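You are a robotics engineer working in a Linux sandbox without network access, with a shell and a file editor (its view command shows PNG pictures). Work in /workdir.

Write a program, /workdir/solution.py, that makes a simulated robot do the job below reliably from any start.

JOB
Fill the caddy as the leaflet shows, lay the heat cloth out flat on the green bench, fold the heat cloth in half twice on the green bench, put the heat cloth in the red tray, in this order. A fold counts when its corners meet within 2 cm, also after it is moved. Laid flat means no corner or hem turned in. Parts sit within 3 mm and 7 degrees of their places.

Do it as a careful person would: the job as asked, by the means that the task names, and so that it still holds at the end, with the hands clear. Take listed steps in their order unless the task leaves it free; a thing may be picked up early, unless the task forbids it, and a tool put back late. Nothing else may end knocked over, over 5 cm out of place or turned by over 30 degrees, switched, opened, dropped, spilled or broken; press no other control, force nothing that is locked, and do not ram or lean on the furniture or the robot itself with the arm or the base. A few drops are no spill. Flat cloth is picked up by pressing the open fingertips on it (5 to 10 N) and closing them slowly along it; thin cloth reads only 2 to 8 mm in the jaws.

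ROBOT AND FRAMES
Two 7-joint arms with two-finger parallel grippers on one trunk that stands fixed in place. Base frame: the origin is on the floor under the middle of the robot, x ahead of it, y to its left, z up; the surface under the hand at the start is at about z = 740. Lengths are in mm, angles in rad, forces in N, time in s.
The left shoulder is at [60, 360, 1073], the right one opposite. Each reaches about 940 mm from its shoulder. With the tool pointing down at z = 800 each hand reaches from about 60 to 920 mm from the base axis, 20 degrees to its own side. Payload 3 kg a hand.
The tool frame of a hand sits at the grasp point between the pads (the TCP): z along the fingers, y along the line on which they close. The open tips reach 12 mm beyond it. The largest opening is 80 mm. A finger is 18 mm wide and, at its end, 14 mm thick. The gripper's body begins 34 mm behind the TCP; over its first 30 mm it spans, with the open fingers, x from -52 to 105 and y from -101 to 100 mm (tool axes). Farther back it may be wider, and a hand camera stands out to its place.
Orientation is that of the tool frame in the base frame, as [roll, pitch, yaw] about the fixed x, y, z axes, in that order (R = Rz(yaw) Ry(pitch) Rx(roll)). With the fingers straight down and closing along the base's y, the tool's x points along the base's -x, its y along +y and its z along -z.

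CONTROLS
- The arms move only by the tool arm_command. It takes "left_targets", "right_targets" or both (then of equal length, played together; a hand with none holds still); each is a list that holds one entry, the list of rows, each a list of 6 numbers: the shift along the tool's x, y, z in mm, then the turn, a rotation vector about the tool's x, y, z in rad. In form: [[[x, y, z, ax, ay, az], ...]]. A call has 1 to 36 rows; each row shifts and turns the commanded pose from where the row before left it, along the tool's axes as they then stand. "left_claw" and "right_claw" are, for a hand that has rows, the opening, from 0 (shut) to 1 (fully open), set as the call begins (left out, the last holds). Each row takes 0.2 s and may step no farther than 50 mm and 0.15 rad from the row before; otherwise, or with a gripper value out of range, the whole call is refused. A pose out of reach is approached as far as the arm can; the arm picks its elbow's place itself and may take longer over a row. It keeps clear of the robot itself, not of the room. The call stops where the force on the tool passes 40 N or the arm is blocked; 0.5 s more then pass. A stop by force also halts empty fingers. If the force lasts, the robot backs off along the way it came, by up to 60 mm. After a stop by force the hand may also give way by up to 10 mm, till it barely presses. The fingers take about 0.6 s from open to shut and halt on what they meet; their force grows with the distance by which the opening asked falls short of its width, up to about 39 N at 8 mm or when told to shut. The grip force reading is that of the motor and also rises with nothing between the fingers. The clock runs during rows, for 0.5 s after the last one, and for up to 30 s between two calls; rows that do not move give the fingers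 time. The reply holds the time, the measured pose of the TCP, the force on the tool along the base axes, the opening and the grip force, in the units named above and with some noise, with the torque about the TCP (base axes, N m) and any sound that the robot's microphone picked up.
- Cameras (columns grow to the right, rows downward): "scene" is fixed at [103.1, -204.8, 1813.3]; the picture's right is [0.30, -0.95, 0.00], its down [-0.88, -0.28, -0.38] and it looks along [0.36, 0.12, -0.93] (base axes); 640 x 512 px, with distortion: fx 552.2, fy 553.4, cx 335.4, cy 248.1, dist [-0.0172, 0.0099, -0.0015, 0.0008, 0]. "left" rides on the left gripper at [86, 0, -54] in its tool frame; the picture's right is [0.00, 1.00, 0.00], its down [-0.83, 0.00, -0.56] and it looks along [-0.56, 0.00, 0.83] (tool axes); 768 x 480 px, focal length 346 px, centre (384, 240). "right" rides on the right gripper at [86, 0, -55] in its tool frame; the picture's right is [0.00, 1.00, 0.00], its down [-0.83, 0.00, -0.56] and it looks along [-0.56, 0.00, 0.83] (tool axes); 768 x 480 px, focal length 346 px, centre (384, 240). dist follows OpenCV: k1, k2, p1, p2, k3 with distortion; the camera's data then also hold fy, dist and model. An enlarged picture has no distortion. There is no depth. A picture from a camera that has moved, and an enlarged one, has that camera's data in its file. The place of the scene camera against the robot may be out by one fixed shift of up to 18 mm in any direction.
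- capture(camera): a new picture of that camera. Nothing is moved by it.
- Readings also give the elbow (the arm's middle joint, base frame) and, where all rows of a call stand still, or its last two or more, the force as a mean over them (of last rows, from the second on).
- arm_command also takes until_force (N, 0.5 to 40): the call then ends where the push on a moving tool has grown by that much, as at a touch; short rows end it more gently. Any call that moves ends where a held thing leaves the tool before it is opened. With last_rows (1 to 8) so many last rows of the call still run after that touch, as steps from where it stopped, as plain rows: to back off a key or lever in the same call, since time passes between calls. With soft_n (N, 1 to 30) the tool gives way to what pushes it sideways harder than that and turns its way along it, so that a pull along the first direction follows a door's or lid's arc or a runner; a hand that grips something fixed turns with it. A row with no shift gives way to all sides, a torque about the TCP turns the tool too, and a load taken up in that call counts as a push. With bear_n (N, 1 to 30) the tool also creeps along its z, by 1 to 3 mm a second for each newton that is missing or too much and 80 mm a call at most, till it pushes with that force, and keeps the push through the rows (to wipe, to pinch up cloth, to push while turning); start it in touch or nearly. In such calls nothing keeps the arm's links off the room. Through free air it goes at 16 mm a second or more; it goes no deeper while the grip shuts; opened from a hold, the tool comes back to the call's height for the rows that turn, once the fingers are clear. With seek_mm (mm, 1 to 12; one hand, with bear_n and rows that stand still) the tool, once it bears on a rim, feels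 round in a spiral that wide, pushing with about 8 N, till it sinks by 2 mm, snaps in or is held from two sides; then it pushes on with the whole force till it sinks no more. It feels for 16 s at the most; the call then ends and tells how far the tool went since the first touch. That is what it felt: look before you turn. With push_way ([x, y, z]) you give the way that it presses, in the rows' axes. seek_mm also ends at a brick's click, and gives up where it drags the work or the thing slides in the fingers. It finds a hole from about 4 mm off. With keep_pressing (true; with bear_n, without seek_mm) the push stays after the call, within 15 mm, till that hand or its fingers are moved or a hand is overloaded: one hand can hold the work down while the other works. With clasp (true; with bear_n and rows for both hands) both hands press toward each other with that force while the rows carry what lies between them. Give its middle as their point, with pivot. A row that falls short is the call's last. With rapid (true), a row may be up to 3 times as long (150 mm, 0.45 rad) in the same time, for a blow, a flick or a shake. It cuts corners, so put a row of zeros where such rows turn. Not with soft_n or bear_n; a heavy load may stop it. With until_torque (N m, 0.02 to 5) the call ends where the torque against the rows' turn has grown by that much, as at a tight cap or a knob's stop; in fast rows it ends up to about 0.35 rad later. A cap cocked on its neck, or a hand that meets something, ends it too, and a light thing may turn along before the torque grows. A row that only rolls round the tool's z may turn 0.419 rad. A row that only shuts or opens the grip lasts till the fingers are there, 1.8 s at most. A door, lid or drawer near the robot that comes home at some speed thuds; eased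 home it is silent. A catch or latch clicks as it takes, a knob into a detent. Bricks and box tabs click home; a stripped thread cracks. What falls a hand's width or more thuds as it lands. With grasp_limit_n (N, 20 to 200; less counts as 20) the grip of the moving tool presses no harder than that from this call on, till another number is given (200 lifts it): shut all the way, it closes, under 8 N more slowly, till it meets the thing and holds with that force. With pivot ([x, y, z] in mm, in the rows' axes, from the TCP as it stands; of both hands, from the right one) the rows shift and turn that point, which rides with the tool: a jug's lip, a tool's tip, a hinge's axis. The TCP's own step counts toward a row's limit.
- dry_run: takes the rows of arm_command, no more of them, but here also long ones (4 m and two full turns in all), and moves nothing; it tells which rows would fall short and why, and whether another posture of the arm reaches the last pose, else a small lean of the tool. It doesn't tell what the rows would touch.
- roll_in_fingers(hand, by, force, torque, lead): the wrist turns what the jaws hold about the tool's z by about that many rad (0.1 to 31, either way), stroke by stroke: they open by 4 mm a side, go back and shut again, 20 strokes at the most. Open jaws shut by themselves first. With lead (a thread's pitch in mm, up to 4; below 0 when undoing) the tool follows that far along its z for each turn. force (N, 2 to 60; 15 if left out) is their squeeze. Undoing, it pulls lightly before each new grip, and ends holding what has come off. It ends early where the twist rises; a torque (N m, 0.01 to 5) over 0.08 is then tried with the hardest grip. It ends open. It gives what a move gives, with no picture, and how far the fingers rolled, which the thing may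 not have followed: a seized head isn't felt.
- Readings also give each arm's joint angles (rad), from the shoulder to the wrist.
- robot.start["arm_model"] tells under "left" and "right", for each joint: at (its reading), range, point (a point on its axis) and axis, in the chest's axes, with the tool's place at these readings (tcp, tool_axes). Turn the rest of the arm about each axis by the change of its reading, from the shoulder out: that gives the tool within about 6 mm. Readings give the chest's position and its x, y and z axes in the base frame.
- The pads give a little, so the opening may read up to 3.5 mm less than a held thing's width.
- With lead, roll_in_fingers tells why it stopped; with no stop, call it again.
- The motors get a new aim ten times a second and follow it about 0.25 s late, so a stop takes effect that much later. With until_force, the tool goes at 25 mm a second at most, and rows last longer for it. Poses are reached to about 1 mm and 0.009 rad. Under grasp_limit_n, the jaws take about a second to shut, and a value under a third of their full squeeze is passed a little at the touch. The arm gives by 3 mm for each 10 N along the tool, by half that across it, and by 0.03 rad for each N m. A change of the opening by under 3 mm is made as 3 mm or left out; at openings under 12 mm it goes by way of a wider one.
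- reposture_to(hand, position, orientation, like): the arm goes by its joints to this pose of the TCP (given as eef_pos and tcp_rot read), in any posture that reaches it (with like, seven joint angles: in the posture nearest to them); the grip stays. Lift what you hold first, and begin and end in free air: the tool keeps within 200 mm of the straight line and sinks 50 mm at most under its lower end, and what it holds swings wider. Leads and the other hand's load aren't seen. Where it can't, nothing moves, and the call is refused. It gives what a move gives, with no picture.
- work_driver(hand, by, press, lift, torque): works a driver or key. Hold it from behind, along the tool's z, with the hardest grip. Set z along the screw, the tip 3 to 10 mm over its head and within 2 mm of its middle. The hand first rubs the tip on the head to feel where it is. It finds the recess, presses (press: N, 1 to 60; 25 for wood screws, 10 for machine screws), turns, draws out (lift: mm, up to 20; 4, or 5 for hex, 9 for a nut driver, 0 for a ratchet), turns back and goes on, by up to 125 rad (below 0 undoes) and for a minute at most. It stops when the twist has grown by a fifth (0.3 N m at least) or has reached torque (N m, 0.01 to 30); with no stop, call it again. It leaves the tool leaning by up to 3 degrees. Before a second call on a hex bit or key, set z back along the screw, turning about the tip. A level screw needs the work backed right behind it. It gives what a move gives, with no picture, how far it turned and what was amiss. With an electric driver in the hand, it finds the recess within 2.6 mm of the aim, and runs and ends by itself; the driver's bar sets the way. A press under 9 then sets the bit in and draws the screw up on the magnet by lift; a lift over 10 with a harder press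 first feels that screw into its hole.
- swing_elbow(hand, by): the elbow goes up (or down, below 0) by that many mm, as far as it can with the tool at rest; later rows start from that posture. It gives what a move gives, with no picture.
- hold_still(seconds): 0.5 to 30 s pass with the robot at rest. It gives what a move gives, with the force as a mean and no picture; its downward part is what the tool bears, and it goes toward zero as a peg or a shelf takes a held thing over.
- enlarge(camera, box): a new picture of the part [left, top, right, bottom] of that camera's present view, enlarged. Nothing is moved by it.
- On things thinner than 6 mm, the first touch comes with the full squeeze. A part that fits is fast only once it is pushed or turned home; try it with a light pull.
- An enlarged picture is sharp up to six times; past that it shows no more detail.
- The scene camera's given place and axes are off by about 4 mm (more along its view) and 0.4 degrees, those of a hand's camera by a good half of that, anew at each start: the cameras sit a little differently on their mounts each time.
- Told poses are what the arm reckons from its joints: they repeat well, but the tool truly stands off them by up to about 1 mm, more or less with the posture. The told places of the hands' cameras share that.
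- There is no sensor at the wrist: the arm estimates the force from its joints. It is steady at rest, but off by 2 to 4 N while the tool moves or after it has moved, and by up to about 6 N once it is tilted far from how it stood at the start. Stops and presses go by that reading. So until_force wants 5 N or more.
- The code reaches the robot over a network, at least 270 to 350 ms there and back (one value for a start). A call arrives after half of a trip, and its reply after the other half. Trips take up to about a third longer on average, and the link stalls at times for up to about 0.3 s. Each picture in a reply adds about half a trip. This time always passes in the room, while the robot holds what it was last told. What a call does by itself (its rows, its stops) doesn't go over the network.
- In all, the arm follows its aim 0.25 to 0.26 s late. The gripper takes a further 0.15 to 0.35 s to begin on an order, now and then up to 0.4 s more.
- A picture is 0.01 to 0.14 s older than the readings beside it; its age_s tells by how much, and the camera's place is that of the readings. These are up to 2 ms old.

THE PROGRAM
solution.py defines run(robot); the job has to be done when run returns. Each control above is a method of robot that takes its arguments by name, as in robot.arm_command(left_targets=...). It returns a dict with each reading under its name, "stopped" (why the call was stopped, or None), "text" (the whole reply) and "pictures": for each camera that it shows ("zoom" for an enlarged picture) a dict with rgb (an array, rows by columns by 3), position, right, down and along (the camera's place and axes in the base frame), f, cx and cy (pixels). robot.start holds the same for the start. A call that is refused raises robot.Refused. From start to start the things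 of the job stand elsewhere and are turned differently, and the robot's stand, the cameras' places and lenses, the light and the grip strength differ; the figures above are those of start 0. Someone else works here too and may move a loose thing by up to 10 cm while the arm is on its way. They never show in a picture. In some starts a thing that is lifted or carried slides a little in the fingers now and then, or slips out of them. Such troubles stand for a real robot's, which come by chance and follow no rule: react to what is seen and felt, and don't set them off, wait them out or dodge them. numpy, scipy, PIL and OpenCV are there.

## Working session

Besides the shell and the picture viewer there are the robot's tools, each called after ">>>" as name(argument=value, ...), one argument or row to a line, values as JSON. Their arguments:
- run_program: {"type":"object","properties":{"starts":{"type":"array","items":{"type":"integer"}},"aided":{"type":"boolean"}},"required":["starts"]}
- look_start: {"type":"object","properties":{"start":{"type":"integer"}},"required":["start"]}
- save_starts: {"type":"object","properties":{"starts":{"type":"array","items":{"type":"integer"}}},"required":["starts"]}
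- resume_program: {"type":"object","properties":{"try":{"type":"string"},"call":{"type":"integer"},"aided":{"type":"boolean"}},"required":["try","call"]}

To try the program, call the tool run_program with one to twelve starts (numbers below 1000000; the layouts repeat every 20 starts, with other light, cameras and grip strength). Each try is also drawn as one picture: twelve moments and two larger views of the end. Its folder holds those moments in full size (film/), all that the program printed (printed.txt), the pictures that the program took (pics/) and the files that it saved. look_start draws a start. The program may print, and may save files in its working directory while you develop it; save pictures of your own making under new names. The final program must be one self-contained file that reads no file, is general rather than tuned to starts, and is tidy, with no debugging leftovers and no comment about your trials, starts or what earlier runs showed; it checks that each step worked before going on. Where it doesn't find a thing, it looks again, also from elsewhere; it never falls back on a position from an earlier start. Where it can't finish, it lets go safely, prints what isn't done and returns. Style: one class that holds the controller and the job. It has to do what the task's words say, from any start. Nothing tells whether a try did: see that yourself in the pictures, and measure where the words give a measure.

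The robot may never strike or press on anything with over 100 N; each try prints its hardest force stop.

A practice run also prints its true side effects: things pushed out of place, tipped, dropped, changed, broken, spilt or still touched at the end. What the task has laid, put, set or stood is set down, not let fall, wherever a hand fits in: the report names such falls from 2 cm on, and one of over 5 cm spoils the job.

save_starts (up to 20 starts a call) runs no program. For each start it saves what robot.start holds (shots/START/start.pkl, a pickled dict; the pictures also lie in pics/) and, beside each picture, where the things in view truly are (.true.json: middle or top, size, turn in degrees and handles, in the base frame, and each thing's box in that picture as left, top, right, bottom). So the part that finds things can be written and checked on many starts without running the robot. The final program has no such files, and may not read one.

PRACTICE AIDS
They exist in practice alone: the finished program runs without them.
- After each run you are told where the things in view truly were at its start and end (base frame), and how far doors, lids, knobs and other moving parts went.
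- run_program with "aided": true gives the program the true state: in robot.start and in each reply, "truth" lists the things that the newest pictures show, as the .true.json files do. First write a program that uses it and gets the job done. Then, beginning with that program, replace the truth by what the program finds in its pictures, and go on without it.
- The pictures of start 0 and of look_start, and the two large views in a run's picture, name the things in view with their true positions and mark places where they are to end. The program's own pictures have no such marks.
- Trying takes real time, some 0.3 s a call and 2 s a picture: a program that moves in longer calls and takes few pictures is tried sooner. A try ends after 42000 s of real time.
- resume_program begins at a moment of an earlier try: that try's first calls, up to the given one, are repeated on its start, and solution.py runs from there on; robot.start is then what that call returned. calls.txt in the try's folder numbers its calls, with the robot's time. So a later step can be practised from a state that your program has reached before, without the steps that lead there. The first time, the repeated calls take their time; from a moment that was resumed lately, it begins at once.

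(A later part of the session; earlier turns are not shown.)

```bash
cd /workdir && cat src/35_cloth_plans.py src/40_control.py
```

```text
# ---------------------------------------------------------------- planning for the cloth
# A pinch has a place, an opening, and the direction along which it raises a ridge of cloth.

FINGERTIP = np.array([0.0, 0.0, 12.0])
OUTWARD = {'left': -90.0, 'right': 90.0}  # yaws at which the hands face each other, cameras outward
HANG = 1120.0   # height from which the cloth hangs free
INSET = 15.0    # how far from a side of the cloth the fingers take it


def tip_pinch(cloth, tip, toward):
    """The pinch for a tip of the outline. A flat or blunt one is taken by its hem, others from both sides."""
    side = 1 if tip.hems[0] @ unit(toward - tip.place) > tip.hems[1] @ unit(toward - tip.place) else -1
    hem = tip.hems[side < 0]
    inward = across(hem) * side
    flat = max(tip.height, height_near(cloth, tip.place + hem * INSET + inward * 41, 9)) < 6
    if flat and 70 < tip.angle < 115 and tip.bend < 4:
        kind = np.random.choice(list('ABCD')); over, roll = dict(A=(-2, 2), B=(-2, 3.2), C=(5, 0), D=(10, 0))[kind]
        return Record(place=tip.place + hem * INSET + inward * (18 + over), along=bearing(hem), opening=36, roll=roll * side, kind=kind)
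    if tip.angle > 118:
        along = across(tip.inward) * np.sign(across(tip.inward) @ (toward - tip.place))
        return Record(place=tip.place + tip.inward * 18, along=bearing(along), opening=44,
                      roll=3.0 * np.sign(across(along) @ tip.inward), kind='blunt')
    middle = tip.place + tip.inward * np.interp(tip.angle, (45, 118), (26, 16))
    offsets = np.arange(-34.0, 35)
    covered = offsets[value_at(cloth, cloth.mask, middle + across(tip.inward) * offsets[:, None]) > 0.5]
    low, high = covered.min(initial=0), covered.max(initial=0)
    return Record(place=middle + across(tip.inward) * (low + high) / 2, along=bearing(tip.inward),
                  opening=np.clip(high - low + 18, 36, 76), roll=0.0, kind='straddle')


def hand_points(pose):
    """Points on the bulky parts of a hand."""
    body = [(x, y, -z) for x in (-27, 27) for y in range(-100, 101, 25) for z in (35, 100)]
    rest = [(x, 0, -z) for x in (-52, 106) for z in (48, 100)] + [(*point, -180) for point in ring(58, 12)[0]]
    return pose[:3] + orientation(pose).apply(body + rest)


def bench_pose(hand, place, yaw, roll, opening, points):
    """The most upright pose with the fingertips on the bench that is in reach and clear, and its cost."""
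    best = (None, np.inf)
    for pitch in (0, -8, 8, -16, 16, -24, 24, 32):
        tips = at(place, BENCH + np.abs(np.sin(np.radians([pitch, roll]))) @ (9, opening / 2 + 12))
        pose = pose_with(FINGERTIP, tips, tool_pose(place, 0, yaw, pitch, roll))
        if 0.25 * abs(pitch) < best[1] and strain(hand, np.array([pose, raised(pose, 900)])).max() < 0:
            room = clearance(pose, opening, points, closing=True)[0]
            cost = 0.25 * abs(pitch) + 0.7 * max(15 - room, 0)
            if room > 5 and cost < best[1]:
                best = (pose, cost)
    return best


def air_pose(hand, place, height, yaw):
    """A pose in the air, leaning no more than the arm's reach needs."""
    leans = sorted(product(range(-40, 41, 10), repeat=2), key=lambda lean: np.hypot(*lean))
    poses = np.array([tool_pose(place, height, yaw, *lean) for lean in leans])
    return poses[np.maximum(strain(hand, poses), 0).argmin()]


def facing(station):
    """The poses of hands that face each other at a station: (x, y, height, direction, distance)."""
    x, y, height, angle, span = station
    return {hand: air_pose(hand, (x, y) - heading(angle + yaw) * span / 2, height, angle + yaw)
            for hand, yaw in OUTWARD.items()}


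def pinch_plans(pinches, points):
    """Ways to make one or two pinches, best first: the pose of each hand, its pinch, and a cost."""
    plans = []
    for hands in (['left', 'right'], ['right', 'left']):
        held = dict(zip(hands, pinches))
        options = []
        for hand, pinch in held.items():
            other = held.get('right' if hand == 'left' else 'left')
            line = bearing(other.place - pinch.place) if other else pinch.along
            natural = OUTWARD[hand] + wrap(line - OUTWARD[hand]) + wrap(pinch.along - line)
            options.append([])
            for turn in (0, -180, 180):
                roll = pinch.roll * (-1 if turn else 1)
                pose, cost = bench_pose(hand, pinch.place, natural + turn, roll, pinch.opening, points)
                if pose is not None:
                    cost += 0.08 * abs(turn) * bool(other) + 4 * (wrap(line - OUTWARD[hand]) / 90) ** 2
                    options[-1].append((pose, cost))
        for choice in product(*options):
            poses = [pose for pose, _ in choice]
            if len(poses) == 1 or clearance(poses[0], 80, hand_points(poses[1]))[0] > 20:
                plans.append(Record(poses=dict(zip(hands, poses)), pinches=held, cost=sum(c for _, c in choice)))
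    return sorted(plans, key=lambda plan: plan.cost)


def pair_worth(cloth, first, second):
    """How likely two tips are to be the two ends of one hem."""
    span = second.place - first.place
    one_sided = abs(np.sign((cloth.cells[cloth.mask] - first.place) @ across(span)).mean())
    return (first.likeness + second.likeness + 0.5 * one_sided
            + np.interp(norm(span), (140, 290, 340, 360), (0, 0.6, 0.6, -0.4)))


def spreading_plans(cloth, tips, points):
    """Ways to take the cloth by two tips, or else by one, best first."""
    pairs = sorted(((pair_worth(cloth, *pair), pair) for pair in combinations(tips, 2)
                    if norm(pair[0].place - pair[1].place) > 140), key=lambda each: -each[0])
    plans = []
    for worth, (first, second) in pairs[:8]:
        for plan in pinch_plans([tip_pinch(cloth, first, second.place), tip_pinch(cloth, second, first.place)], points)[:3]:
            plan.cost -= 50 * worth
            plans.append(plan)
    for tip in tips:
        for plan in pinch_plans([tip_pinch(cloth, tip, cloth.centre)], points)[:2]:
            plan.cost -= 50 * tip.likeness
            plans.append(plan)
    return sorted(plans, key=lambda plan: plan.cost)


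def work_square(room_at, points):
    """The pose at which the spread cloth has most room while both hands reach its corners, and that room."""
    centres = grid((330, -330), (800, 200), 10).reshape(-1, 2)
    area = np.vstack([ring(1.0, 56, square=True)[0], grid((-1, -1), (1.1, 1.1), 0.4).reshape(-1, 2)]) * CLOTH / 2
    spots = {hand: np.array([(-1, y), (1, y)]) * (CLOTH / 2 - INSET) for hand, y in (('left', 1), ('right', -1))}
    found = []
    for angle in range(-30, 31, 5):
        room = room_at(centres[:, None] + turned(area, angle)).min(1)
        cost = 0.2 * abs(angle) + np.interp(room, (-200, 15, 35, 70), (700, 25, 5, 0))
        for hand, corners in spots.items():
            level = norm(centres[:, None] + turned(corners, angle) - SHOULDERS[hand][:2])
            cost += 0.15 * np.maximum(level.max(1) - 680, 0) + 0.15 * np.maximum(350 - level.min(1), 0)
        found += [(cost[index], np.append(centres[index], angle), room[index]) for index in np.argsort(cost)[:40]]

    def full_cost(candidate):
        cost, pose, _ = candidate
        return cost + sum(min(bench_pose(hand, place, OUTWARD[hand] + pose[2], 0, 40, points)[1], 40)
                          for hand, corners in spots.items() for place in placed(corners, pose))

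    return min(sorted(found, key=lambda candidate: candidate[0])[:200], key=full_cost)[1:]


class Unfinished(Exception):
    """A step of the job could not be done."""


class Job:
    """The controller of both arms, and the job that it does with them."""

    def __init__(self, robot):
        self.robot = robot
        self.readings = robot.hold_still(seconds=0.5)
        self.cameras = {hand: self.camera_on(hand) for hand in SHOULDERS}
        self.bench = self.leaflet = self.tray = self.caddy = self.covered = None
        self.loose = []    # parts that stand on the bench
        self.seated = []   # parts that stand in the caddy

    # ------------------------------------------------------------ moving

    def pose(self, hand):
        """The tool's pose, with its yaw counted on through the turns that the wrist has made."""
        turn = Rotation.from_euler('xyz', self.readings[hand + '_tcp_rot']) * DOWN.inv()
        pose = np.r_[self.readings[hand + '_eef_pos'], turn.as_euler('ZYX', degrees=True)]
        twist = np.degrees(self.readings[hand + '_joint angles'][6]) * (1 if hand == 'left' else -1)
        rough = bearing(wrist_offset(hand, pose)) + twist
        pose[3] = rough + wrap(pose[3] - rough)
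        return pose

    def width(self, hand):
        return self.readings[hand + '_gripper_width']

    def force(self, hand):
        return np.array(self.readings[hand + '_wrist_force'])

    def steps(self, paths, step):
        """The hands' common way through their paths, as poses by row and hand. All end together."""
        ways = [np.vstack([self.pose(hand), path]) for hand, path in paths.items()]
        corners = np.stack([np.pad(way, ((max(map(len, ways)) - len(way), 0), (0, 0)), 'edge') for way in ways], 1)
        poses = [corners[0]]
        for start, end in zip(corners, corners[1:]):
            turn = (orientation(start).inv() * orientation(start + (end - start) / 100)).magnitude() * 100
            count = max(norm(end[:, :3] - start[:, :3]).max() / step, turn.max() / 0.14, 0.5)
            poses.extend(np.linspace(start, end, int(np.ceil(count)) + 1)[1:])
        return np.array(poses)

    def move(self, paths, step=48.0, opening=None, rest=0, **options):
        """Lead each hand through its pose or list of poses. False if stopped or left short."""
        poses = self.steps(paths, step)
        poses = np.concatenate([poses] + [poses[-1:]] * rest)
        for first in range(0, len(poses) - 1, 36):
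            command = dict(options)
            for index, hand in enumerate(paths):
                command[hand + '_targets'] = [rows_between(poses[first:first + 37, index])]
                if opening is not None:
                    command[hand + '_claw'] = (opening[hand] if isinstance(opening, dict) else opening) / 80
            self.readings = self.robot.arm_command(**command)
            goals = poses[first:first + 37][-1]
            missed = max(norm(self.pose(hand)[:3] - goal[:3]) for hand, goal in zip(paths, goals))
            if self.readings['stopped'] or missed > 12:
                return False
        return True

    def grip(self, hands, opening, rows=1, **options):
        """Set the opening of hands that stand still, or with None keep it."""
        for hand in hands:
            options[hand + '_targets'] = [[[0.0] * 6] * rows]
            if opening is not None:
                options[hand + '_claw'] = opening / 80
        self.readings = self.robot.arm_command(**options)

    def can_follow(self, paths):
        """Whether the arms can go along these paths from where they are."""
        poses = self.steps(paths, 48.0)
        poses = poses[np.unique(np.linspace(0, len(poses) - 1, 37).astype(int))]
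        rows = {hand + '_targets': [rows_between(poses[:, index])] for index, hand in enumerate(paths)}
        try:
            return 'every row is in reach' in self.robot.dry_run(**rows)['text']
        except self.robot.Refused:
            return False

    def way(self, hand, start, goal, height):
        """Poses that lead up to a height at least, across within reach, and down to a goal."""
        def slow_climb(pose, top):  # among the things on the bench the rows are short
            return [raised(pose, level) for level in np.arange(pose[2] + 22, min(top - 10, 930), 22)]

        ends = raised([start, goal], 0)
        ends[:, 2] = np.maximum([start[2], goal[2]], height)
        count = 2 + int(max(norm(ends[1, :3] - ends[0, :3]) / 44, np.abs(ends[1, 3:] - ends[0, 3:]).sum() / 7.8))
        level = within_reach(hand, np.linspace(*ends, count))
        if self.leaflet is not None and height < LEAFLET_TOP + 40:
            if clearance(level, 60, leaflet_points(self.leaflet)).min() < 15:
                return self.way(hand, start, goal, height + 30)
        return np.vstack(slow_climb(start, ends[0, 2]) + [level] + slow_climb(goal, ends[1, 2])[::-1] + [goal])

    def travel(self, hand, goal, height, opening=None):
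        """Go to a pose over the top of things, and come to rest there."""
        return self.move({hand: self.way(hand, self.pose(hand), goal, height)}, opening=opening, rest=1)

    def reach(self, hand, goal, height, opening=None):
        """Travel with an empty hand; where the arm jams, give it its usual posture and try again."""
        if not self.travel(hand, goal, height, opening):
            self.reset_posture(hand)
            if not self.travel(hand, goal, height, opening):
                raise Unfinished(f'the {hand} hand cannot get to {np.round(goal[:3])}')

    def reset_posture(self, hand):
        self.move({hand: within_reach(hand, raised([self.pose(hand)], max(self.pose(hand)[2], 1090)))})
        home = tool_pose(SHOULDERS[hand] + (400, 0, 0), 1120)
        with suppress(self.robot.Refused):
            self.readings = self.robot.reposture_to(
                hand=hand, position=home[:3].tolist(), orientation=orientation(home).as_euler('xyz').tolist(),
                like=[0.1, 0.0, 0.1, 2.2, 0.0, 1.0, 0.2])

    # ------------------------------------------------------------ looking

    def tool(self, hand):
        return self.pose(hand)[:3], orientation(self.pose(hand))

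    def camera_on(self, hand):
        """How a hand's camera sits on its tool."""
        view = make_view(self.robot.capture(camera=hand)['pictures'][hand], self.tool(hand), self.width(hand))
        tcp, turn = self.tool(hand)
        return Record(offset=turn.inv().apply(view.position - tcp), axes=turn.inv().as_matrix() @ view.axes,
                      focal=view.focal, centre=view.centre, size=np.array(view.rgb.shape[1::-1]),
                      error=np.zeros(6), cast=None)

    def look(self, hand, target=None, half=0.0):
        """A view of a hand's camera: all of it, or enlarged to a half width around a target."""
        camera, (tcp, turn) = self.cameras[hand], self.tool(hand)
        if target is None:
            picture = self.robot.capture(camera=hand)['pictures'][hand]
        else:
            local = (turn.inv().apply(target - tcp) - camera.offset) @ camera.axes
            size = np.minimum(camera.size * half * camera.focal / local[2] / camera.size[1], camera.size / 2)
            middle = np.clip(camera.centre + camera.focal * local[:2] / local[2], size, camera.size - size)
            frame = np.r_[middle - size, middle + size].round().astype(int).tolist()
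            picture = self.robot.enlarge(camera=hand, box=frame)['pictures']['zoom']
        view = make_view(picture, (tcp, turn), self.width(hand))
        view.cast = camera.cast
        mount(view, camera.error)
        return view

    def look_from(self, place, height, pitch=34.0, yaw=0.0, target=None, half=0.0):
        """A view with the left camera at a place; a pitch of 34 makes it look straight down."""
        pose = pose_with(self.cameras['left'].offset, at(place, height), tool_pose(place, 0, yaw, pitch))
        self.reach('left', within_reach('left', pose[None])[0], min(pose[2], 1060), opening=80)
        return self.look('left', target, half)

    def park(self, hand):
        if norm(self.pose(hand)[:3] - PARKED[hand][:3]) > 20:
            self.reach(hand, PARKED[hand], 1000, opening=80)

    def things(self, but=None):
        """Points on each thing that rises high above the bench."""
        return ([caddy_points(self.caddy), leaflet_points(self.leaflet)]
                + [part_points(part.name, part.pose) for part in self.loose if part is not but]
                + [part_points(part.name, self.hole_pose(part.hole), HOLE_FLOOR) for part in self.seated])

    def obstacles(self, but=None):
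        return np.vstack(self.things(but) + [tray_points(self.tray)])
```

```bash
cd /workdir && cat src/60_cloth.py dev/hooks.py dev/run_spread.py dev/run_sweep.py build.sh
```

```text
    # ------------------------------------------------------------ handling the cloth

    def free_room(self, cells):
        """How far places are from the things on the bench and from its edge."""
        return np.minimum(self.room_at(cells), -gap(self.bench, cells))

    def spot_cloth(self):
        """The rough place of the cloth, from wide views."""
        self.park('right')
        cells = grid((150, -700), (1000, 700), 5)
        views = [self.look_from(place, 1230) for place in ((520, 150), (520, -80))]
        mask = largest(heap(views, cells) & (self.room_at(cells) > 0) & (gap(self.bench, cells) < -10))
        return cells[mask].mean(0) if mask.any() else self.square[:2]

    def see_cloth(self, place):
        """The cloth from three places above it. Follows it if it is not where it was expected."""
        self.park('right')
        for _ in range(4):
            views = [self.look_from(place + turned(offset, 70), 1230, yaw=70, target=at(place, BENCH), half=235)
                     for offset in ((105, -60), (105, 60), (30, 0))]
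            for view, thing in product(views, self.things()):
                hide(view, thing)
            cells = grid(place - 260, place + 260, 1.25)
            cloth = find_cloth(views, cells, gap(self.bench, cells) < -3)
            self.note('cloth', cloth and (cloth.centre, cloth.share))
            if cloth:
                cloth.views = views
                if (np.abs(turned(cloth.outline - place, -70)).max(0) < (236, 300)).all() and np.abs(cloth.outline - place).max() < 255:
                    break
            place = (cloth.outline.min(0) + cloth.outline.max(0)) / 2 if cloth else self.spot_cloth()
        if cloth is None:
            raise Unfinished('the cloth was not found')
        return cloth

    def has_cloth(self, hand):
        return 0.9 < self.width(hand) < 25 and self.readings[hand + '_finger_force'] > 2.5

    def approach(self, plans):
        """Bring the open hands over the pinches of the first plan that the arms can follow. Gives that plan."""
        for hand in SHOULDERS:
            self.park(hand)
        for plan in plans:
            paths = {hand: self.way(hand, self.pose(hand), raised(pose, 880), 960) for hand, pose in plan.poses.items()}
            if self.can_follow({hand: np.vstack([paths[hand], pose]) for hand, pose in plan.poses.items()}):
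                if self.move(paths, opening={hand: pinch.opening for hand, pinch in plan.pinches.items()}, rest=1):
                    return plan
                for hand in SHOULDERS:
                    self.park(hand)
        raise Unfinished('the cloth is out of reach')

    def touch(self, poses, heights):
        """Lower hands over the cloth's heights to their poses on the bench, the last bit slowly."""
        def above(rises):
            return {hand: [pose + (0, 0, rise, 0, 0, 0) for rise in rises(hand)] for hand, pose in poses.items()}

        if not self.move(above(lambda hand: [8 + heights[hand]]), step=15):
            return False
        self.move(above(lambda hand: [4, 2.8, 1.8, 0.8, 0, -0.6, -1.2]), step=4, until_force=25)
        return True

    def pinch(self, poses, heights, press=7):
        """Press the open fingertips on the cloth and close them. Gives the hands that then hold it."""
        if not self.touch(poses, heights):
            return []
        self.note('touched', [(h, self.pose(h)[2].round(1), self.force(h)) for h in poses])
        self.grip(poses, None, rows=3, bear_n=press)
        self.note('pressed', [(h, self.pose(h)[2].round(1), self.force(h), self.tool(h)[1].inv().apply(self.readings[h + '_wrist_torque'])) for h in poses])
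        self.grip(poses, 0, rows=2, bear_n=press)
        if self.readings['stopped']:
            self.note('STOP', self.readings['stopped'])
            self.grip(poses, 0, rows=2)
        self.note('pinch', [(h, self.pose(h)[2].round(1), self.width(h), self.readings[h + '_finger_force']) for h in poses])
        return [hand for hand in poses if self.has_cloth(hand)]

    def take_cloth(self, cloth, plan):
        """Make the pinches of a plan; where one misses, try a wider one further in. Gives the hands that hold."""
        poses = plan.poses
        heights = {hand: 0.6 * height_near(cloth, pose[:2], 25) for hand, pose in poses.items()}
        self.note('kinds', {hand: pinch.kind for hand, pinch in plan.pinches.items()})
        hands = self.pinch(poses, heights)
        missed = {hand: pose for hand, pose in poses.items() if hand not in hands}
        if missed:
            self.move({hand: raised(self.pose(hand), pose[2] + 15 + heights[hand]) for hand, pose in missed.items()}, step=8)
            self.grip(missed, 50, rows=3)
            self.note('kinds', {hand: 'retry' for hand in missed})
            again = {hand: bench_pose(hand, pose[:2] + unit(cloth.centre - pose[:2]) * 22, pose[3], 0, 50, self.obstacles())[0] for hand, pose in missed.items()}
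            if all(pose is not None for pose in again.values()):
                hands += self.pinch(again, heights)
        return hands

    def release(self, hands, opening=36):
        """Let go of the cloth and rise from it slowly."""
        self.grip(hands, opening, rows=2)
        self.move({hand: [self.pose(hand) + (0, 0, 15, 0, 0, 0)] for hand in hands}, step=5)
        self.move({hand: [raised(self.pose(hand), 900)] for hand in hands}, step=22)

    def line(self):
        """The middle between the hands, the direction square to the line that joins them, and their distance."""
        left, right = self.pose('left'), self.pose('right')
        return (left + right)[:2] / 2, bearing(left - right) - 90, norm((left - right)[:2])

    def swing(self, stations, **options):
        """Lead both hands, facing each other, through stations (x, y, height, direction, distance)."""
        middle, angle, span = self.line()
        stations = np.vstack([np.r_[middle, self.pose('left')[2], angle, span], stations])
        paths = {hand: [] for hand in SHOULDERS}
        for index, (start, end) in enumerate(zip(stations, stations[1:])):
            count = int(max(norm(end[:3] - start[:3]) / 90, abs(end[3] - start[3]) / 15)) + 1
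            for share in np.arange(1, count + 1) / count:
                for hand, pose in facing(start + (end - start) * share).items():
                    if index == 0:
                        pose[3:] += (1 - share) * (self.pose(hand) - facing(start)[hand])[3:]
                    paths[hand].append(pose)
        return self.move(paths, **options)

    def lay_with_both(self, way, taut):
        """Lift the cloth by two points, stretch it, and lay it on the work square along a way (1 or -1)."""
        middle, angle, span = self.line()
        span = min(span, max(span - 20, 150))
        if not self.move({hand: raised(self.pose(hand), max(860, self.pose(hand)[2])) for hand in SHOULDERS}, step=22):
            return
        x, y, turn = self.square
        self.swing([(*(middle + (x, y)) / 2, 1050, angle, span), (x, y, HANG, turn, span)], rest=1)
        self.note('hanging', self.line(), [(self.width(h), self.force(h)) for h in SHOULDERS])
        if not all(map(self.has_cloth, SHOULDERS)):
            return
        self.swing([(x, y, HANG, turn, 440)], step=2.5, until_force=6)
        span = self.line()[2]
        self.note('taut', span, [(self.width(h), self.force(h)) for h in SHOULDERS])
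        if not all(map(self.has_cloth, SHOULDERS)):
            return
        span = min(span - 5, 330)
        ahead = heading(turn) * way
        for reach in range(147, 0, -12):
            end = facing((*(self.square[:2] + ahead * reach), 0, turn, span))
            ends = {hand: bench_pose(hand, pose[:2], pose[3], 0, 40, self.obstacles())[0] for hand, pose in end.items()}
            if all(pose is not None for pose in ends.values()):
                break
        else:
            raise Unfinished('there is no room to lay the cloth out')
        end = self.square[:2] + ahead * reach
        for run in range(380, 320, -10):
            hem = np.array([end - ahead * run + across(ahead) * side for side in range(-165, 166, 33)])
            if self.room_at(hem).min() > 5:
                break
        start = (*(end - ahead * run), 1075, turn, span)
        self.note('lay', way, reach, run)
        self.swing([(*start[:2], HANG - 15, turn, span), start], step=30, rest=3)
        paths = {hand: [] for hand in SHOULDERS}
        for share in (0.25, 0.5, 0.75):
            for hand, pose in facing((*(end - ahead * (run - (run - 10) * share)), 1075 - 310 * share, turn, span)).items():
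                paths[hand].append(pose)
        for hand, pose in ends.items():
            paths[hand].append(pose + np.r_[-10 * ahead, 13, 0, 0, 0])
        if self.move(paths):
            self.move({hand: pose + (0, 0, 5, 0, 0, 0) for hand, pose in ends.items()}, step=10)
            self.note('laid', [self.width(h) for h in SHOULDERS])
            self.release(list(SHOULDERS))

    def lay_with_one(self, hand):
        """Lift the cloth by one point and lay it along a diagonal of the work square."""
        other = 'right' if hand == 'left' else 'left'
        self.park(other)
        side = 1 if hand == 'left' else -1
        ahead = heading(self.square[2] + 45 * side)
        for reach in range(190, 0, -15):
            end = self.square[:2] + ahead * reach
            pose = bench_pose(hand, end, bearing(ahead), 0, 40, self.obstacles())[0]
            if pose is not None:
                break
        else:
            raise Unfinished('there is no room to lay the cloth out')
        now = self.pose(hand)
        self.move({hand: raised(now, max(860, now[2]))}, step=22)
        self.move({hand: [air_pose(hand, (now[:2] + self.square[:2]) / 2, 1100, now[3]), air_pose(hand, self.square[:2], 1200, pose[3])]
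                   + [air_pose(hand, end - ahead * 400, 1200, pose[3])]}, rest=3)
        self.move({hand: [air_pose(hand, end - ahead * 400 * share, 765 + 435 * share, pose[3]) for share in (0.75, 0.5, 0.25)]
                   + [pose + (0, 0, 13, 0, 0, 0)]})
        self.move({hand: pose + (0, 0, 5, 0, 0, 0)}, step=10)
        self.note('laid one', hand, self.width(hand))
        self.release([hand])

    def is_flat(self, cloth):
        corners, short, dents = fit_quadrangle(cloth.outline)
        sides = norm(corners - np.roll(corners, 1, 0))
        self.note('quad', sides, short, dents, np.percentile(cloth.heights[grown(cloth.mask, -4)], (50, 95, 99.5)))
        return sides.min() > CLOTH - 12 and short.max() < 7 and dents.max() < 8

    def spread_cloth(self, lays=8):
        """Take the cloth by its tips and lay it out, again and again, till it lies flat."""
        self.square, room = work_square(self.free_room, self.obstacles())
        self.note('square', self.square, room)
        place, failed = self.spot_cloth(), []
        for _ in range(lays):
            cloth = self.see_cloth(place)
            if self.is_flat(cloth):
                self.show(cloth, None, 'FLAT')
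                return cloth
            tips = find_tips(cloth)
            for tip in tips:
                tip.likeness *= 0.5 ** sum(norm(tip.place - spot) < 30 for spot in failed)
            plan = self.approach(spreading_plans(cloth, tips, self.obstacles()))
            self.show(cloth, plan, ' '.join(p.kind[:2] for h, p in sorted(plan.pinches.items())))
            hands = self.take_cloth(cloth, plan)
            place = self.square[:2]
            if len(hands) < len(plan.poses) and len(failed) < 4:
                failed += [pinch.place for hand, pinch in plan.pinches.items() if hand not in hands]
                self.release(list(plan.poses))
                place = cloth.centre
                continue
            failed = []
            if len(hands) == 2:
                middle, angle, _ = self.line()
                self.lay_with_both(1 if (middle - cloth.centre) @ heading(angle) > 0 else -1, False)
            for hand in filter(self.has_cloth, SHOULDERS):
                self.lay_with_one(hand)
        self.show(self.see_cloth(place), None)
        raise Unfinished('the cloth could not be laid flat')


# ---- dev hooks (not in the final file)
import os, pickle, time, traceback
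np.set_printoptions(precision=2, suppress=True, linewidth=200)
def _note(self, *a):
    with open('log.txt', 'a') as f: f.write(f"[{self.readings['t']:.0f}] " + ' '.join(str(np.round(x, 2) if isinstance(x, (float, np.floating)) else x) for x in a).replace('array', '').replace('np.float64', '') + '\n')
Job.note = _note
def _trace(name, show=lambda s, r, a: ''):
    f = getattr(Job, name)
    def g(self, *a, **k):
        r = f(self, *a, **k); t = show(self, r, a)
        if t is not None: self.note(name, t)
        return r
    setattr(Job, name, g)
def _odd(s, r, a):
    extra = [l for l in s.readings['text'].split('\n') if not l.startswith(('t:', 'left_', 'right_', 'stops so far', 'chest', 'left joints', 'right joints'))]
    if r is False and 'as much as was asked' not in str(extra): return (extra, [(h, s.pose(h).round(), np.atleast_2d(a[0][h])[-1].round()) for h in a[0]])
_trace('move', _odd)
_trace('can_follow', lambda s, r, a: None if r else 'no')
_trace('reset_posture')
_look = Job.look
def _keep(self, hand, *a, **k):
    v = _look(self, hand, *a, **k); self.nv = getattr(self, 'nv', 0) + 1
    os.makedirs('views', exist_ok=True)
    pickle.dump(dict(png=cv2.imencode('.png', v.rgb.astype(np.uint8))[1], hand=hand, told=v.told, focal=v.focal, centre=v.centre, cast=v.cast, err=self.cameras[hand].error,
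                     pose=self.pose(hand), poses={h: self.pose(h) for h in SHOULDERS}, width=self.width(hand), t=self.readings['t'], truth=getattr(self.robot, 'last_truth', None),
                     known={k: getattr(self, k, None) for k in ('caddy', 'leaflet', 'bench', 'tray')}), open(f'views/{self.nv:03d}.pkl', 'wb'))
    return v
Job.look = _keep
class Spy:
    def __init__(s, robot): s.r = robot; s.last_truth = None; s.Refused = robot.Refused; s.start = robot.start
    def __getattr__(s, n):
        f = getattr(s.r, n)
        def g(**k):
            r = f(**k)
            if n in ('capture', 'enlarge') and r.get('truth') is not None: s.last_truth = r['truth']
            return r
        return g
def ortho(cloth):
    pts = at(cloth.cells, BENCH + np.where(cloth.mask, cv2.GaussianBlur(cloth.heights, (0, 0), 2), 1.5))
    v = cloth.views[-1]; im = sample(v, v.rgb, pts); free = sample(v, v.free, pts) > 0.99
    for v in cloth.views[:-1]:
        im[~free] = sample(v, v.rgb, pts)[~free]; free |= sample(v, v.free, pts) > 0.99
    im = im * 170 / np.percentile(im[cloth.mask].max(-1), 80)
    return np.ascontiguousarray(np.clip(im, 0, 255).astype(np.uint8)[::-1, ::-1])
def _show(self, cloth, plan, tag=''):
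    os.makedirs('steps', exist_ok=True); self.ns = getattr(self, 'ns', 0) + 1
    im = ortho(cloth); n = im.shape[0]
    px = lambda p: tuple(int(round(n - 1 - a)) for a in ((np.asarray(p)[:2] - cloth.cells[0, 0]) / 1.25)[::-1])
    truth = [t for t in (getattr(self.robot, 'last_truth', None) or []) if 'own_corners' in t]
    pickle.dump(dict(cloth={k: v for k, v in vars(cloth).items() if k not in ('views', 'cells')}, origin=cloth.cells[0, 0], shape=cloth.cells.shape, im=cv2.imencode('.jpg', im, [1, 95])[1], truth=truth and truth[0],
                     plan=plan, view=self.nv, t=self.readings['t'], known={k: getattr(self, k, None) for k in ('caddy', 'leaflet', 'bench', 'tray', 'square')}), open(f'steps/{self.ns:02d}.pkl', 'wb'))
    for t in truth:
        for i, c in enumerate(t['own_corners']): cv2.circle(im, px(c), 3, (0, 255, 255), -1); cv2.putText(im, str(i), px(np.array(c[:2]) + (4, -4)), 0, 0.6, (0, 255, 255), 2)
    for hand, p in (plan.pinches.items() if plan else []):
        d = across(heading(p.along)) * p.opening / 2
        cv2.line(im, px(p.place - d), px(p.place + d), (255, 0, 255) if hand == 'left' else (255, 255, 0), 2)
    cv2.putText(im, f"{self.ns} t{self.readings['t']:.0f} {cloth.share:.2f} {tag}", (4, 20), 0, 0.7, (255, 255, 255), 2)
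    cv2.imwrite(f'steps/{self.ns:02d}.png', im[..., ::-1])
    self.note('STEP', self.ns, truth and np.round(truth[0]['own_corners']).tolist(), plan and {h: (p.round(), round(plan.pinches[h].opening)) for h, p in plan.poses.items()})
Job.show = _show
def save_state(job): pickle.dump({k: v for k, v in vars(job).items() if k not in ('robot', 'readings')}, open('state.pkl', 'wb'))
def restore(robot, src):
    job = Job(Spy(robot)); n = os.getcwd().split('start')[-1]
    vars(job).update(pickle.load(open(f'/workdir/runs/{src}_start{n}/state.pkl', 'rb'))); job.nv = job.ns = 0
    return job
def guarded(job, f):
    try: f(job)
    except Unfinished as e: job.note('UNFINISHED', e)
    except Exception: job.note(traceback.format_exc()); print('CRASH')
    job.note('end')
def corners_now(job):
    job.robot.capture(camera='left')
    t = [t for t in job.robot.last_truth if 'own_corners' in t]
    return np.array(t[0]['own_corners']) if t else None
_trace('grip', lambda s, r, a: (s.readings['stopped'], [(h, s.pose(h)[:3], s.force(h), s.width(h)) for h in a[0]]) if s.readings['stopped'] else None)
def run(robot):
    job = Job(Spy(robot))
    try:
        job.fill_caddy(); save_state(job); job.note('CADDY DONE')
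        job.spread_cloth(6)
    except Unfinished as e: job.note('UNFINISHED', e)
    except Exception: job.note(traceback.format_exc()); print('CRASH')
    job.note('end')
def sweep(job, hand, a, b, z, yaw=None, opening=0):
    pose = tool_pose(a, z, wrap(bearing(b - a), 180) if yaw is None else yaw)
    job.reach(hand, raised(pose, 830), 900, opening); job.move({hand: raised(pose, z + 6)}, step=15); job.move({hand: pose}, step=2)
    job.move({hand: np.r_[b, pose[2:]]}, step=6); job.note('swept', job.pose(hand), job.force(hand), corners_now(job).tolist()); job.look('left', at(b, BENCH), 70)
    job.move({hand: raised(job.pose(hand), 800)}, step=10); job.note('up', corners_now(job).tolist()); job.look('left', at(b, BENCH), 70)
def body(job):
    job.square = np.array([480., -120, 20]); place = job.square[:2]
    c = corners_now(job)[:, :2]; mid = c.mean(0); out = unit(c[3] - mid)
    sweep(job, 'left', c[3] - out * 30, c[3] + out * 35, 755.0)
    out = across(unit(c[1] - c[0])); along = unit(c[1] - c[0])
    sweep(job, 'left', c[0] + along * 25 - out * 20, c[0] + along * 25 + out * 60, 754.3)
    cloth = job.see_cloth(place); job.show(cloth, None); job.is_flat(cloth)
    sweep(job, 'left', c[0] + along * 150 - out * 25, c[0] + along * 150 + out * 60, 754.3)
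    sweep(job, 'left', c[0] + along * 280 - out * 25, c[0] + along * 280 + out * 50, 754.3)
    cloth = job.see_cloth(place); job.show(cloth, None); job.is_flat(cloth)
def run(robot): guarded(restore(robot, '035'), body)
#!/bin/bash
# build.sh [dev-run-file]
cd /workdir
if [ -n "$1" ]; then cat src/*.py dev/hooks.py dev/$1.py > solution.py; else cat src/*.py src/final/run.py > solution.py; fi
python -m py_compile solution.py && wc -l solution.py
```

```bash
cd /workdir && cat src/50_caddy.py
```

```text
    # ------------------------------------------------------------ filling the caddy

    def survey(self, shift=0.0):
        """Views of the whole work area, with the bench, the leaflet, the tray and the caddy found in them."""
        self.park('right')
        views = [self.look_from((x - shift / 2, y + shift), 1230, pitch) for x, y, pitch in (
            (450, -20, 34), (450, 250, 34), (450, 520, 34), (570, 540, 15), (570, 300, 15), (570, 60, 15))]
        self.cameras['left'].cast = colour_cast(views)
        for view in views:
            view.cast = self.cameras['left'].cast
        self.bench = find_bench(views)
        self.leaflet = find_leaflet(views, self.bench)
        self.tray = find_tray(views, self.bench)
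        self.caddy, _ = find_caddy(views, self.bench, (220, -250), (900, 720))
        cells = grid((200, -300), (900, 700), 10).reshape(-1, 2)
        self.covered = cells[blend(views, 'bench', at(cells, BENCH))[0] < 0.3]
        return views

    def calibrate_camera(self):
        """Use the caddy as a target, to learn how the left camera truly sits on its mount."""
        views = []
        for yaw, side, height in ((0, -90, 1040), (0, 50, 930), (-90, 0, 930), (-180, 0, 930)):
            self.reach('left', tool_pose(placed((-25, side), (*self.caddy[:2], yaw)), height, yaw), 930, opening=80)
            views.append(self.look('left', at(self.caddy, CADDY_TOP), 90))
        fit = calibrate(views, self.caddy)
        if fit is None:
            return None
        self.cameras['left'].error, self.caddy = fit
        return dot_colours(views, self.caddy)

    def room_at(self, cells):
        """How far places are from the caddy, the leaflet and the tray."""
        return np.min([gap(box(self.caddy, np.negative(CADDY_HALF), CADDY_HALF), cells),
                       gap(box(self.leaflet, (0, -210), (193, 210)), cells),
                       gap(box(self.tray, (-115, -115), (115, 115)), cells)], 0)

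    def find_loose(self, views, names):
        """Find the named parts where they stand on the bench."""
        cells = grid((200, -400), (900, 720), 2.5).reshape(-1, 2)
        cells = cells[(gap(self.bench, cells) < 0) & (self.room_at(cells) > 8)]
        for view in views:
            mount(view, self.cameras['left'].error)
        self.loose = [Record(name=name, pose=pose, sure=score > 0.5) for name in dict.fromkeys(names)
                      for pose, score in find_parts(views, name, cells, names.count(name)) if score > 0.28]

    def hole_pose(self, hole):
        return np.append(placed(hole, self.caddy), self.caddy[2])

    def fill_caddy(self):
        """Tubes by the dots at their holes, then the candles, the block and the glue."""
        for shift in (0, 50, -50):
            views = self.survey(shift)
            colours = self.calibrate_camera()
            if colours:
                break
        else:
            raise Unfinished('the caddy was not found')
        places = dict(zip(colours, TUBE_HOLES))
        waiting = [Record(name=name, hole=hole, step=step, failures=0) for name, hole, step in zip(
            TUBE_COLOURS + ('candle', 'candle', 'block', 'glue'),
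            [places[colour] for colour in TUBE_COLOURS] + CANDLE_HOLES + [BLOCK_HOLE, GLUE_HOLE],
            (1, 1, 1, 1, 2, 2, 3, 4))]
        self.find_loose(views, [slot.name for slot in waiting])
        while waiting:
            slot = min(waiting, key=lambda slot: (slot.step, slot.failures // 3))
            if self.seat_part(slot):
                waiting.remove(slot)
                self.seated.append(slot)
                waiting = waiting or self.empty_slots()
                if len(self.loose) >= len(waiting):
                    continue
            slot.failures += 1
            if slot.failures > 8:
                raise Unfinished(f'the {slot.name} part could not be put in the caddy')
            views = self.survey(40 * (slot.failures % 3 - 1))
            self.find_loose(views, [slot.name for slot in waiting])
            if slot in waiting and not any(part.sure for part in self.loose if part.name == slot.name):
                self.right_part(views, slot.name)

    def empty_slots(self):
        """Look down on the caddy, and give back the slots in which no part shows."""
        self.loose, empty = [], self.seated
        for shift in ((0, 0), (-50, 40), (-50, -40)):
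            views = [self.look_from(self.caddy[:2] + shift, 1200, target=at(self.caddy, CADDY_TOP + 50), half=110)]
            empty = [slot for slot in empty if top_shows(views, slot.name, self.hole_pose(slot.hole), HOLE_FLOOR) < 0.3]
            if not empty:
                break
        self.seated = [slot for slot in self.seated if slot not in empty]
        return empty

    def seat_part(self, slot):
        """Take a part to its hole, by way of a free spot on the bench if one grip will not do."""
        parts = [part for part in self.loose if part.name == slot.name]
        if not parts:
            return False
        part = max(parts, key=lambda part: (
            part.sure, clearance(tool_pose(part.pose, 810), 30, self.obstacles(part))[0]))
        plan = self.plan_transfer(part, self.hole_pose(slot.hole), HOLE_FLOOR)
        if plan is None and self.move_aside(part):
            plan = self.plan_transfer(part, self.hole_pose(slot.hole), HOLE_FLOOR)
        if not (plan and self.pick_part(part, plan)):
            return False
        if self.insert_part(part, plan, slot.hole):
            return True
        if self.holds(part):
            self.set_down(part, plan.place[4])
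        return False

    def free_spot(self):
        """A pose on the bench, in easy reach and clear of everything, turned as the caddy is."""
        cells = grid((250, -200), (750, 700), 20).reshape(-1, 2)
        cells = cells[np.abs(norm(cells - SHOULDERS['left'][:2]) - 480) < 100]
        room = np.minimum(KDTree(np.vstack([self.obstacles()[:, :2], self.covered])).query(cells)[0],
                          -gap(self.bench, cells))
        return np.append(cells[(np.minimum(room, 140) - 0.05 * norm(cells - self.caddy[:2])).argmax()], self.caddy[2])

    def plan_transfer(self, part, goal, floor):
        """The best way to take a part to a goal that the arm can follow, or None."""
        for plan in plan_transfers(part.name, part.pose, goal, floor, self.obstacles(part)):
            path = np.vstack([self.way('left', self.pose('left'), plan.pick, 930),
                              self.way('left', plan.pick, plan.place, plan.carry)])
            if self.can_follow({'left': path}):
                return plan
        return None

    def move_aside(self, part):
        """Stand a part on a free spot."""
        plan = self.plan_transfer(part, self.free_spot(), BENCH)
        return bool(plan) and self.pick_part(part, plan) and self.set_down(part, plan.place[4])

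    def pick_part(self, part, plan):
        """Look closely at a standing part and grip it."""
        kind = PARTS[part.name]
        above = raised(plan.pick, max(895, BENCH + kind.height + 65))
        for stand in (above, within_reach('left', above[None] + (0, 0, 30, np.sign(-40 - above[3]) * 50, 0, 0))[0]):
            self.reach('left', stand, 930, 2 * kind.radius + 14)
            pose, sure = fit_part(self.look('left', at(part.pose, BENCH + kind.height / 2), 70), part.name, part.pose)
            self.note('fit', part.name, pose, sure)
            if sure > 0.52:
                yaw = plan.pick[3] + (wrap(pose[2] - plan.pick[3], 90) if kind.square else 0)
                grip = tool_pose(pose[:2] + heading(yaw) * plan.shift, plan.pick[2], yaw, plan.pick[4])
                return self.move({'left': raised(grip, above[2] - 10)}) and self.take(part, grip, at(pose, BENCH))
        return False

    def take(self, part, grip, foot):
        """Come down on a part and grip it. Notes where its foot then is in the tool's frame."""
        opening = self.width('left')
        if not self.move({'left': grip}, step=22, rest=1):
            return False
        self.grip(['left'], 0)
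        if not self.holds(part):
            self.grip(['left'], opening)
            return False
        tcp, turn = self.tool('left')
        part.foot = turn.inv().apply(foot - tcp) * (1, 0, 1)
        self.loose = [other for other in self.loose if other is not part]
        return True

    def holds(self, part):
        return abs(self.width('left') - 2 * PARTS[part.name].radius + 1) < 3

    def foot(self, part):
        """Where the foot of the held part is."""
        tcp, turn = self.tool('left')
        return tcp + turn.apply(part.foot)

    def carry(self, part, place, height, pose):
        """Bring the held part over a place. False if it is no longer in the fingers."""
        goal = pose_with(part.foot, at(place, height), pose)
        self.travel('left', goal, goal[2] - height + CARRY)
        return self.holds(part)

    def lower(self, part, place, height, pose):
        """Lower the foot of the held part toward a place and height, till it touches."""
        self.move({'left': pose_with(part.foot, at(place, height), pose)}, step=5, until_force=6)
        self.note('depth', self.foot(part)[2], self.force('left'), self.width('left'))

    def let_go(self):
        self.grip(['left'], self.width('left') + 5)
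        self.move({'left': raised(self.pose('left'), 930)}, step=22)

    def set_down(self, part, pitch, upright=True):
        """Put the held part on a free spot of the bench, with the hand at a pitch."""
        spot, now = self.free_spot(), self.pose('left')
        height = pose_with(part.foot, at(spot, BENCH), tool_pose(spot, 0, 0, pitch))[2]
        poses, room, cost = grip_options(part.name, spot, height, pitch, 0, 40, self.obstacles())
        cost = cost - np.minimum(room, 30) + 0.01 * np.abs(poses[:, 3] - (now[3] if upright else -40))
        for pose in poses[np.argsort(cost)[:np.sum(room > 8)]][::1 if PARTS[part.name].square else 4]:
            if self.can_follow({'left': self.way('left', now, pose, height - BENCH + CARRY)}):
                break
        else:
            raise Unfinished(f'there is no place to set the {part.name} part down')
        if not self.carry(part, spot, BENCH + 30, pose):
            return False
        self.lower(part, spot, BENCH - 10, pose)
        part.pose, part.sure = np.append(self.foot(part)[:2], spot[2]), True
        self.let_go()
        if upright:
            self.loose.append(part)
        return True

    def right_part(self, views, name):
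        """Look for a part that lies on the bench, and stand it up."""
        doubtful = [part for part in self.loose if part.name == name]
        self.loose = [part for part in self.loose if part.name != name]
        cells = grid((200, -250), (900, 720), 3)
        allowed = (gap(self.bench, cells) < 10) & (self.room_at(cells) > 3) & ~heap(views, cells)
        for part in self.loose:
            allowed &= (norm(cells - part.pose[:2]) > 25) | (not part.sure)
        for _ in range(3):
            part = Record(name=name, pose=find_lying(views, name, cells, allowed)[0])
            allowed &= norm(cells - part.pose[:2]) > 45
            for _ in range(3):
                part.pose = self.inspect_lying(name, part.pose)
                if part.pose is None:
                    break
                if self.handle_lying(part):
                    return
        self.loose += doubtful

    def inspect_lying(self, name, rough):
        """The pose of a lying part from close above, or None if it is not there."""
        yaw = bearing(rough[:2] - SHOULDERS['left'][:2])
        view = self.look_from(rough, 1100, yaw=yaw, target=at(rough, BENCH), half=110)
        cells = grid(rough[:2] - 100, rough[:2] + 100, 1.5)
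        pose, score = find_lying([view], name, cells, (self.room_at(cells) > 3) & ~heap([view], cells))
        self.note('lying', name, pose, score)
        return top_forward(view, name, pose) if score > 0.45 else None

    def handle_lying(self, part):
        """Stand a lying part up (then True), or else make room around it."""
        for plan in plan_rightings(part.name, part.pose, self.obstacles()):
            if self.can_follow({'left': self.way('left', self.pose('left'), plan.pick, 960)}):
                self.note('righting', plan)
                self.reach('left', raised(plan.pick, 900), 960, 2 * PARTS[part.name].radius + 16)
                return (self.take(part, plan.pick, plan.foot) and self.set_down(part, plan.pitch, plan.upright)
                        and plan.upright)
        near = [other for other in self.loose if norm(other.pose[:2] - part.pose[:2]) < 150]
        if near:
            self.move_aside(min(near, key=lambda other: norm(other.pose[:2] - part.pose[:2])))
        return False

    def refit_caddy(self, part):
        """Measure the caddy again, with a part in the hand. False if it was not where it had been."""
        def view_of(half):
            view = self.look('left', at(self.caddy, CADDY_TOP), half)
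            hide(view, self.foot(part) + list(product((-17, 17), (-17, 17), (-15, PARTS[part.name].height))))
            return view

        view = view_of(100)
        for slot in self.seated:
            hide(view, part_points(slot.name, self.hole_pose(slot.hole), HOLE_FLOOR))
        pose, share = fit_outline([view], caddy_outline, self.caddy, (6, 4, 2, 1.2), True)
        self.note('caddy', pose - self.caddy, share)
        if share > 0.55:
            self.caddy = pose
            return True
        self.move({'left': within_reach('left', raised([self.pose('left')], 1120))}, rest=1)
        self.caddy, _ = find_caddy([view_of(500)], self.bench, self.caddy[:2] - 240, self.caddy[:2] + 240)
        return False

    def insert_part(self, part, plan, hole):
        """Carry the held part over its hole, aim, and lower it till it stands in it."""
        planned = self.caddy[2]
        for _ in range(3):
            back = heading(plan.place[3]) * min(plan.place[4], 0) * 4  # keeps the caddy in view
            if not self.carry(part, self.hole_pose(hole)[:2] + back, CARRY, plan.place):
                return False
            if self.refit_caddy(part):
                break
        else:
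            return False
        pose = plan.place + (0, 0, 0, wrap(self.caddy[2] - planned), 0, 0)
        place = self.hole_pose(hole)
        if not (self.move({'left': [pose_with(part.foot, at(place, height), pose)
                                    for height in (CARRY, CADDY_TOP + 30)]}, step=22)
                and self.move({'left': pose_with(part.foot, at(place, CADDY_TOP + 18), pose)}, step=6, rest=1)):
            return False
        for seek in (3, 6, 0):
            self.lower(part, place, HOLE_FLOOR + (plan.drop or -5), pose)
            held = self.holds(part)
            if not held or self.foot(part)[2] < CADDY_TOP - 6:
                self.let_go()
                return held or self.is_seated(part.name, hole)
            if seek:
                down = orientation(pose).inv().apply(-UP).tolist()
                self.grip(['left'], 0, rows=3, bear_n=8, seek_mm=seek, push_way=down)
                place = self.foot(part)
        return False

    def is_seated(self, name, hole):
        """Whether the hand's camera, from where it is, shows the part standing on the hole's floor."""
        pose = self.hole_pose(hole)
        view = self.look('left', at(pose, HOLE_FLOOR + PARTS[name].height / 2), 80)
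        fit, sure = fit_part(view, name, pose, HOLE_FLOOR)
        self.note('seated', name, fit - pose, sure)
        return sure > 0.45 and norm(fit[:2] - pose[:2]) < 3
```

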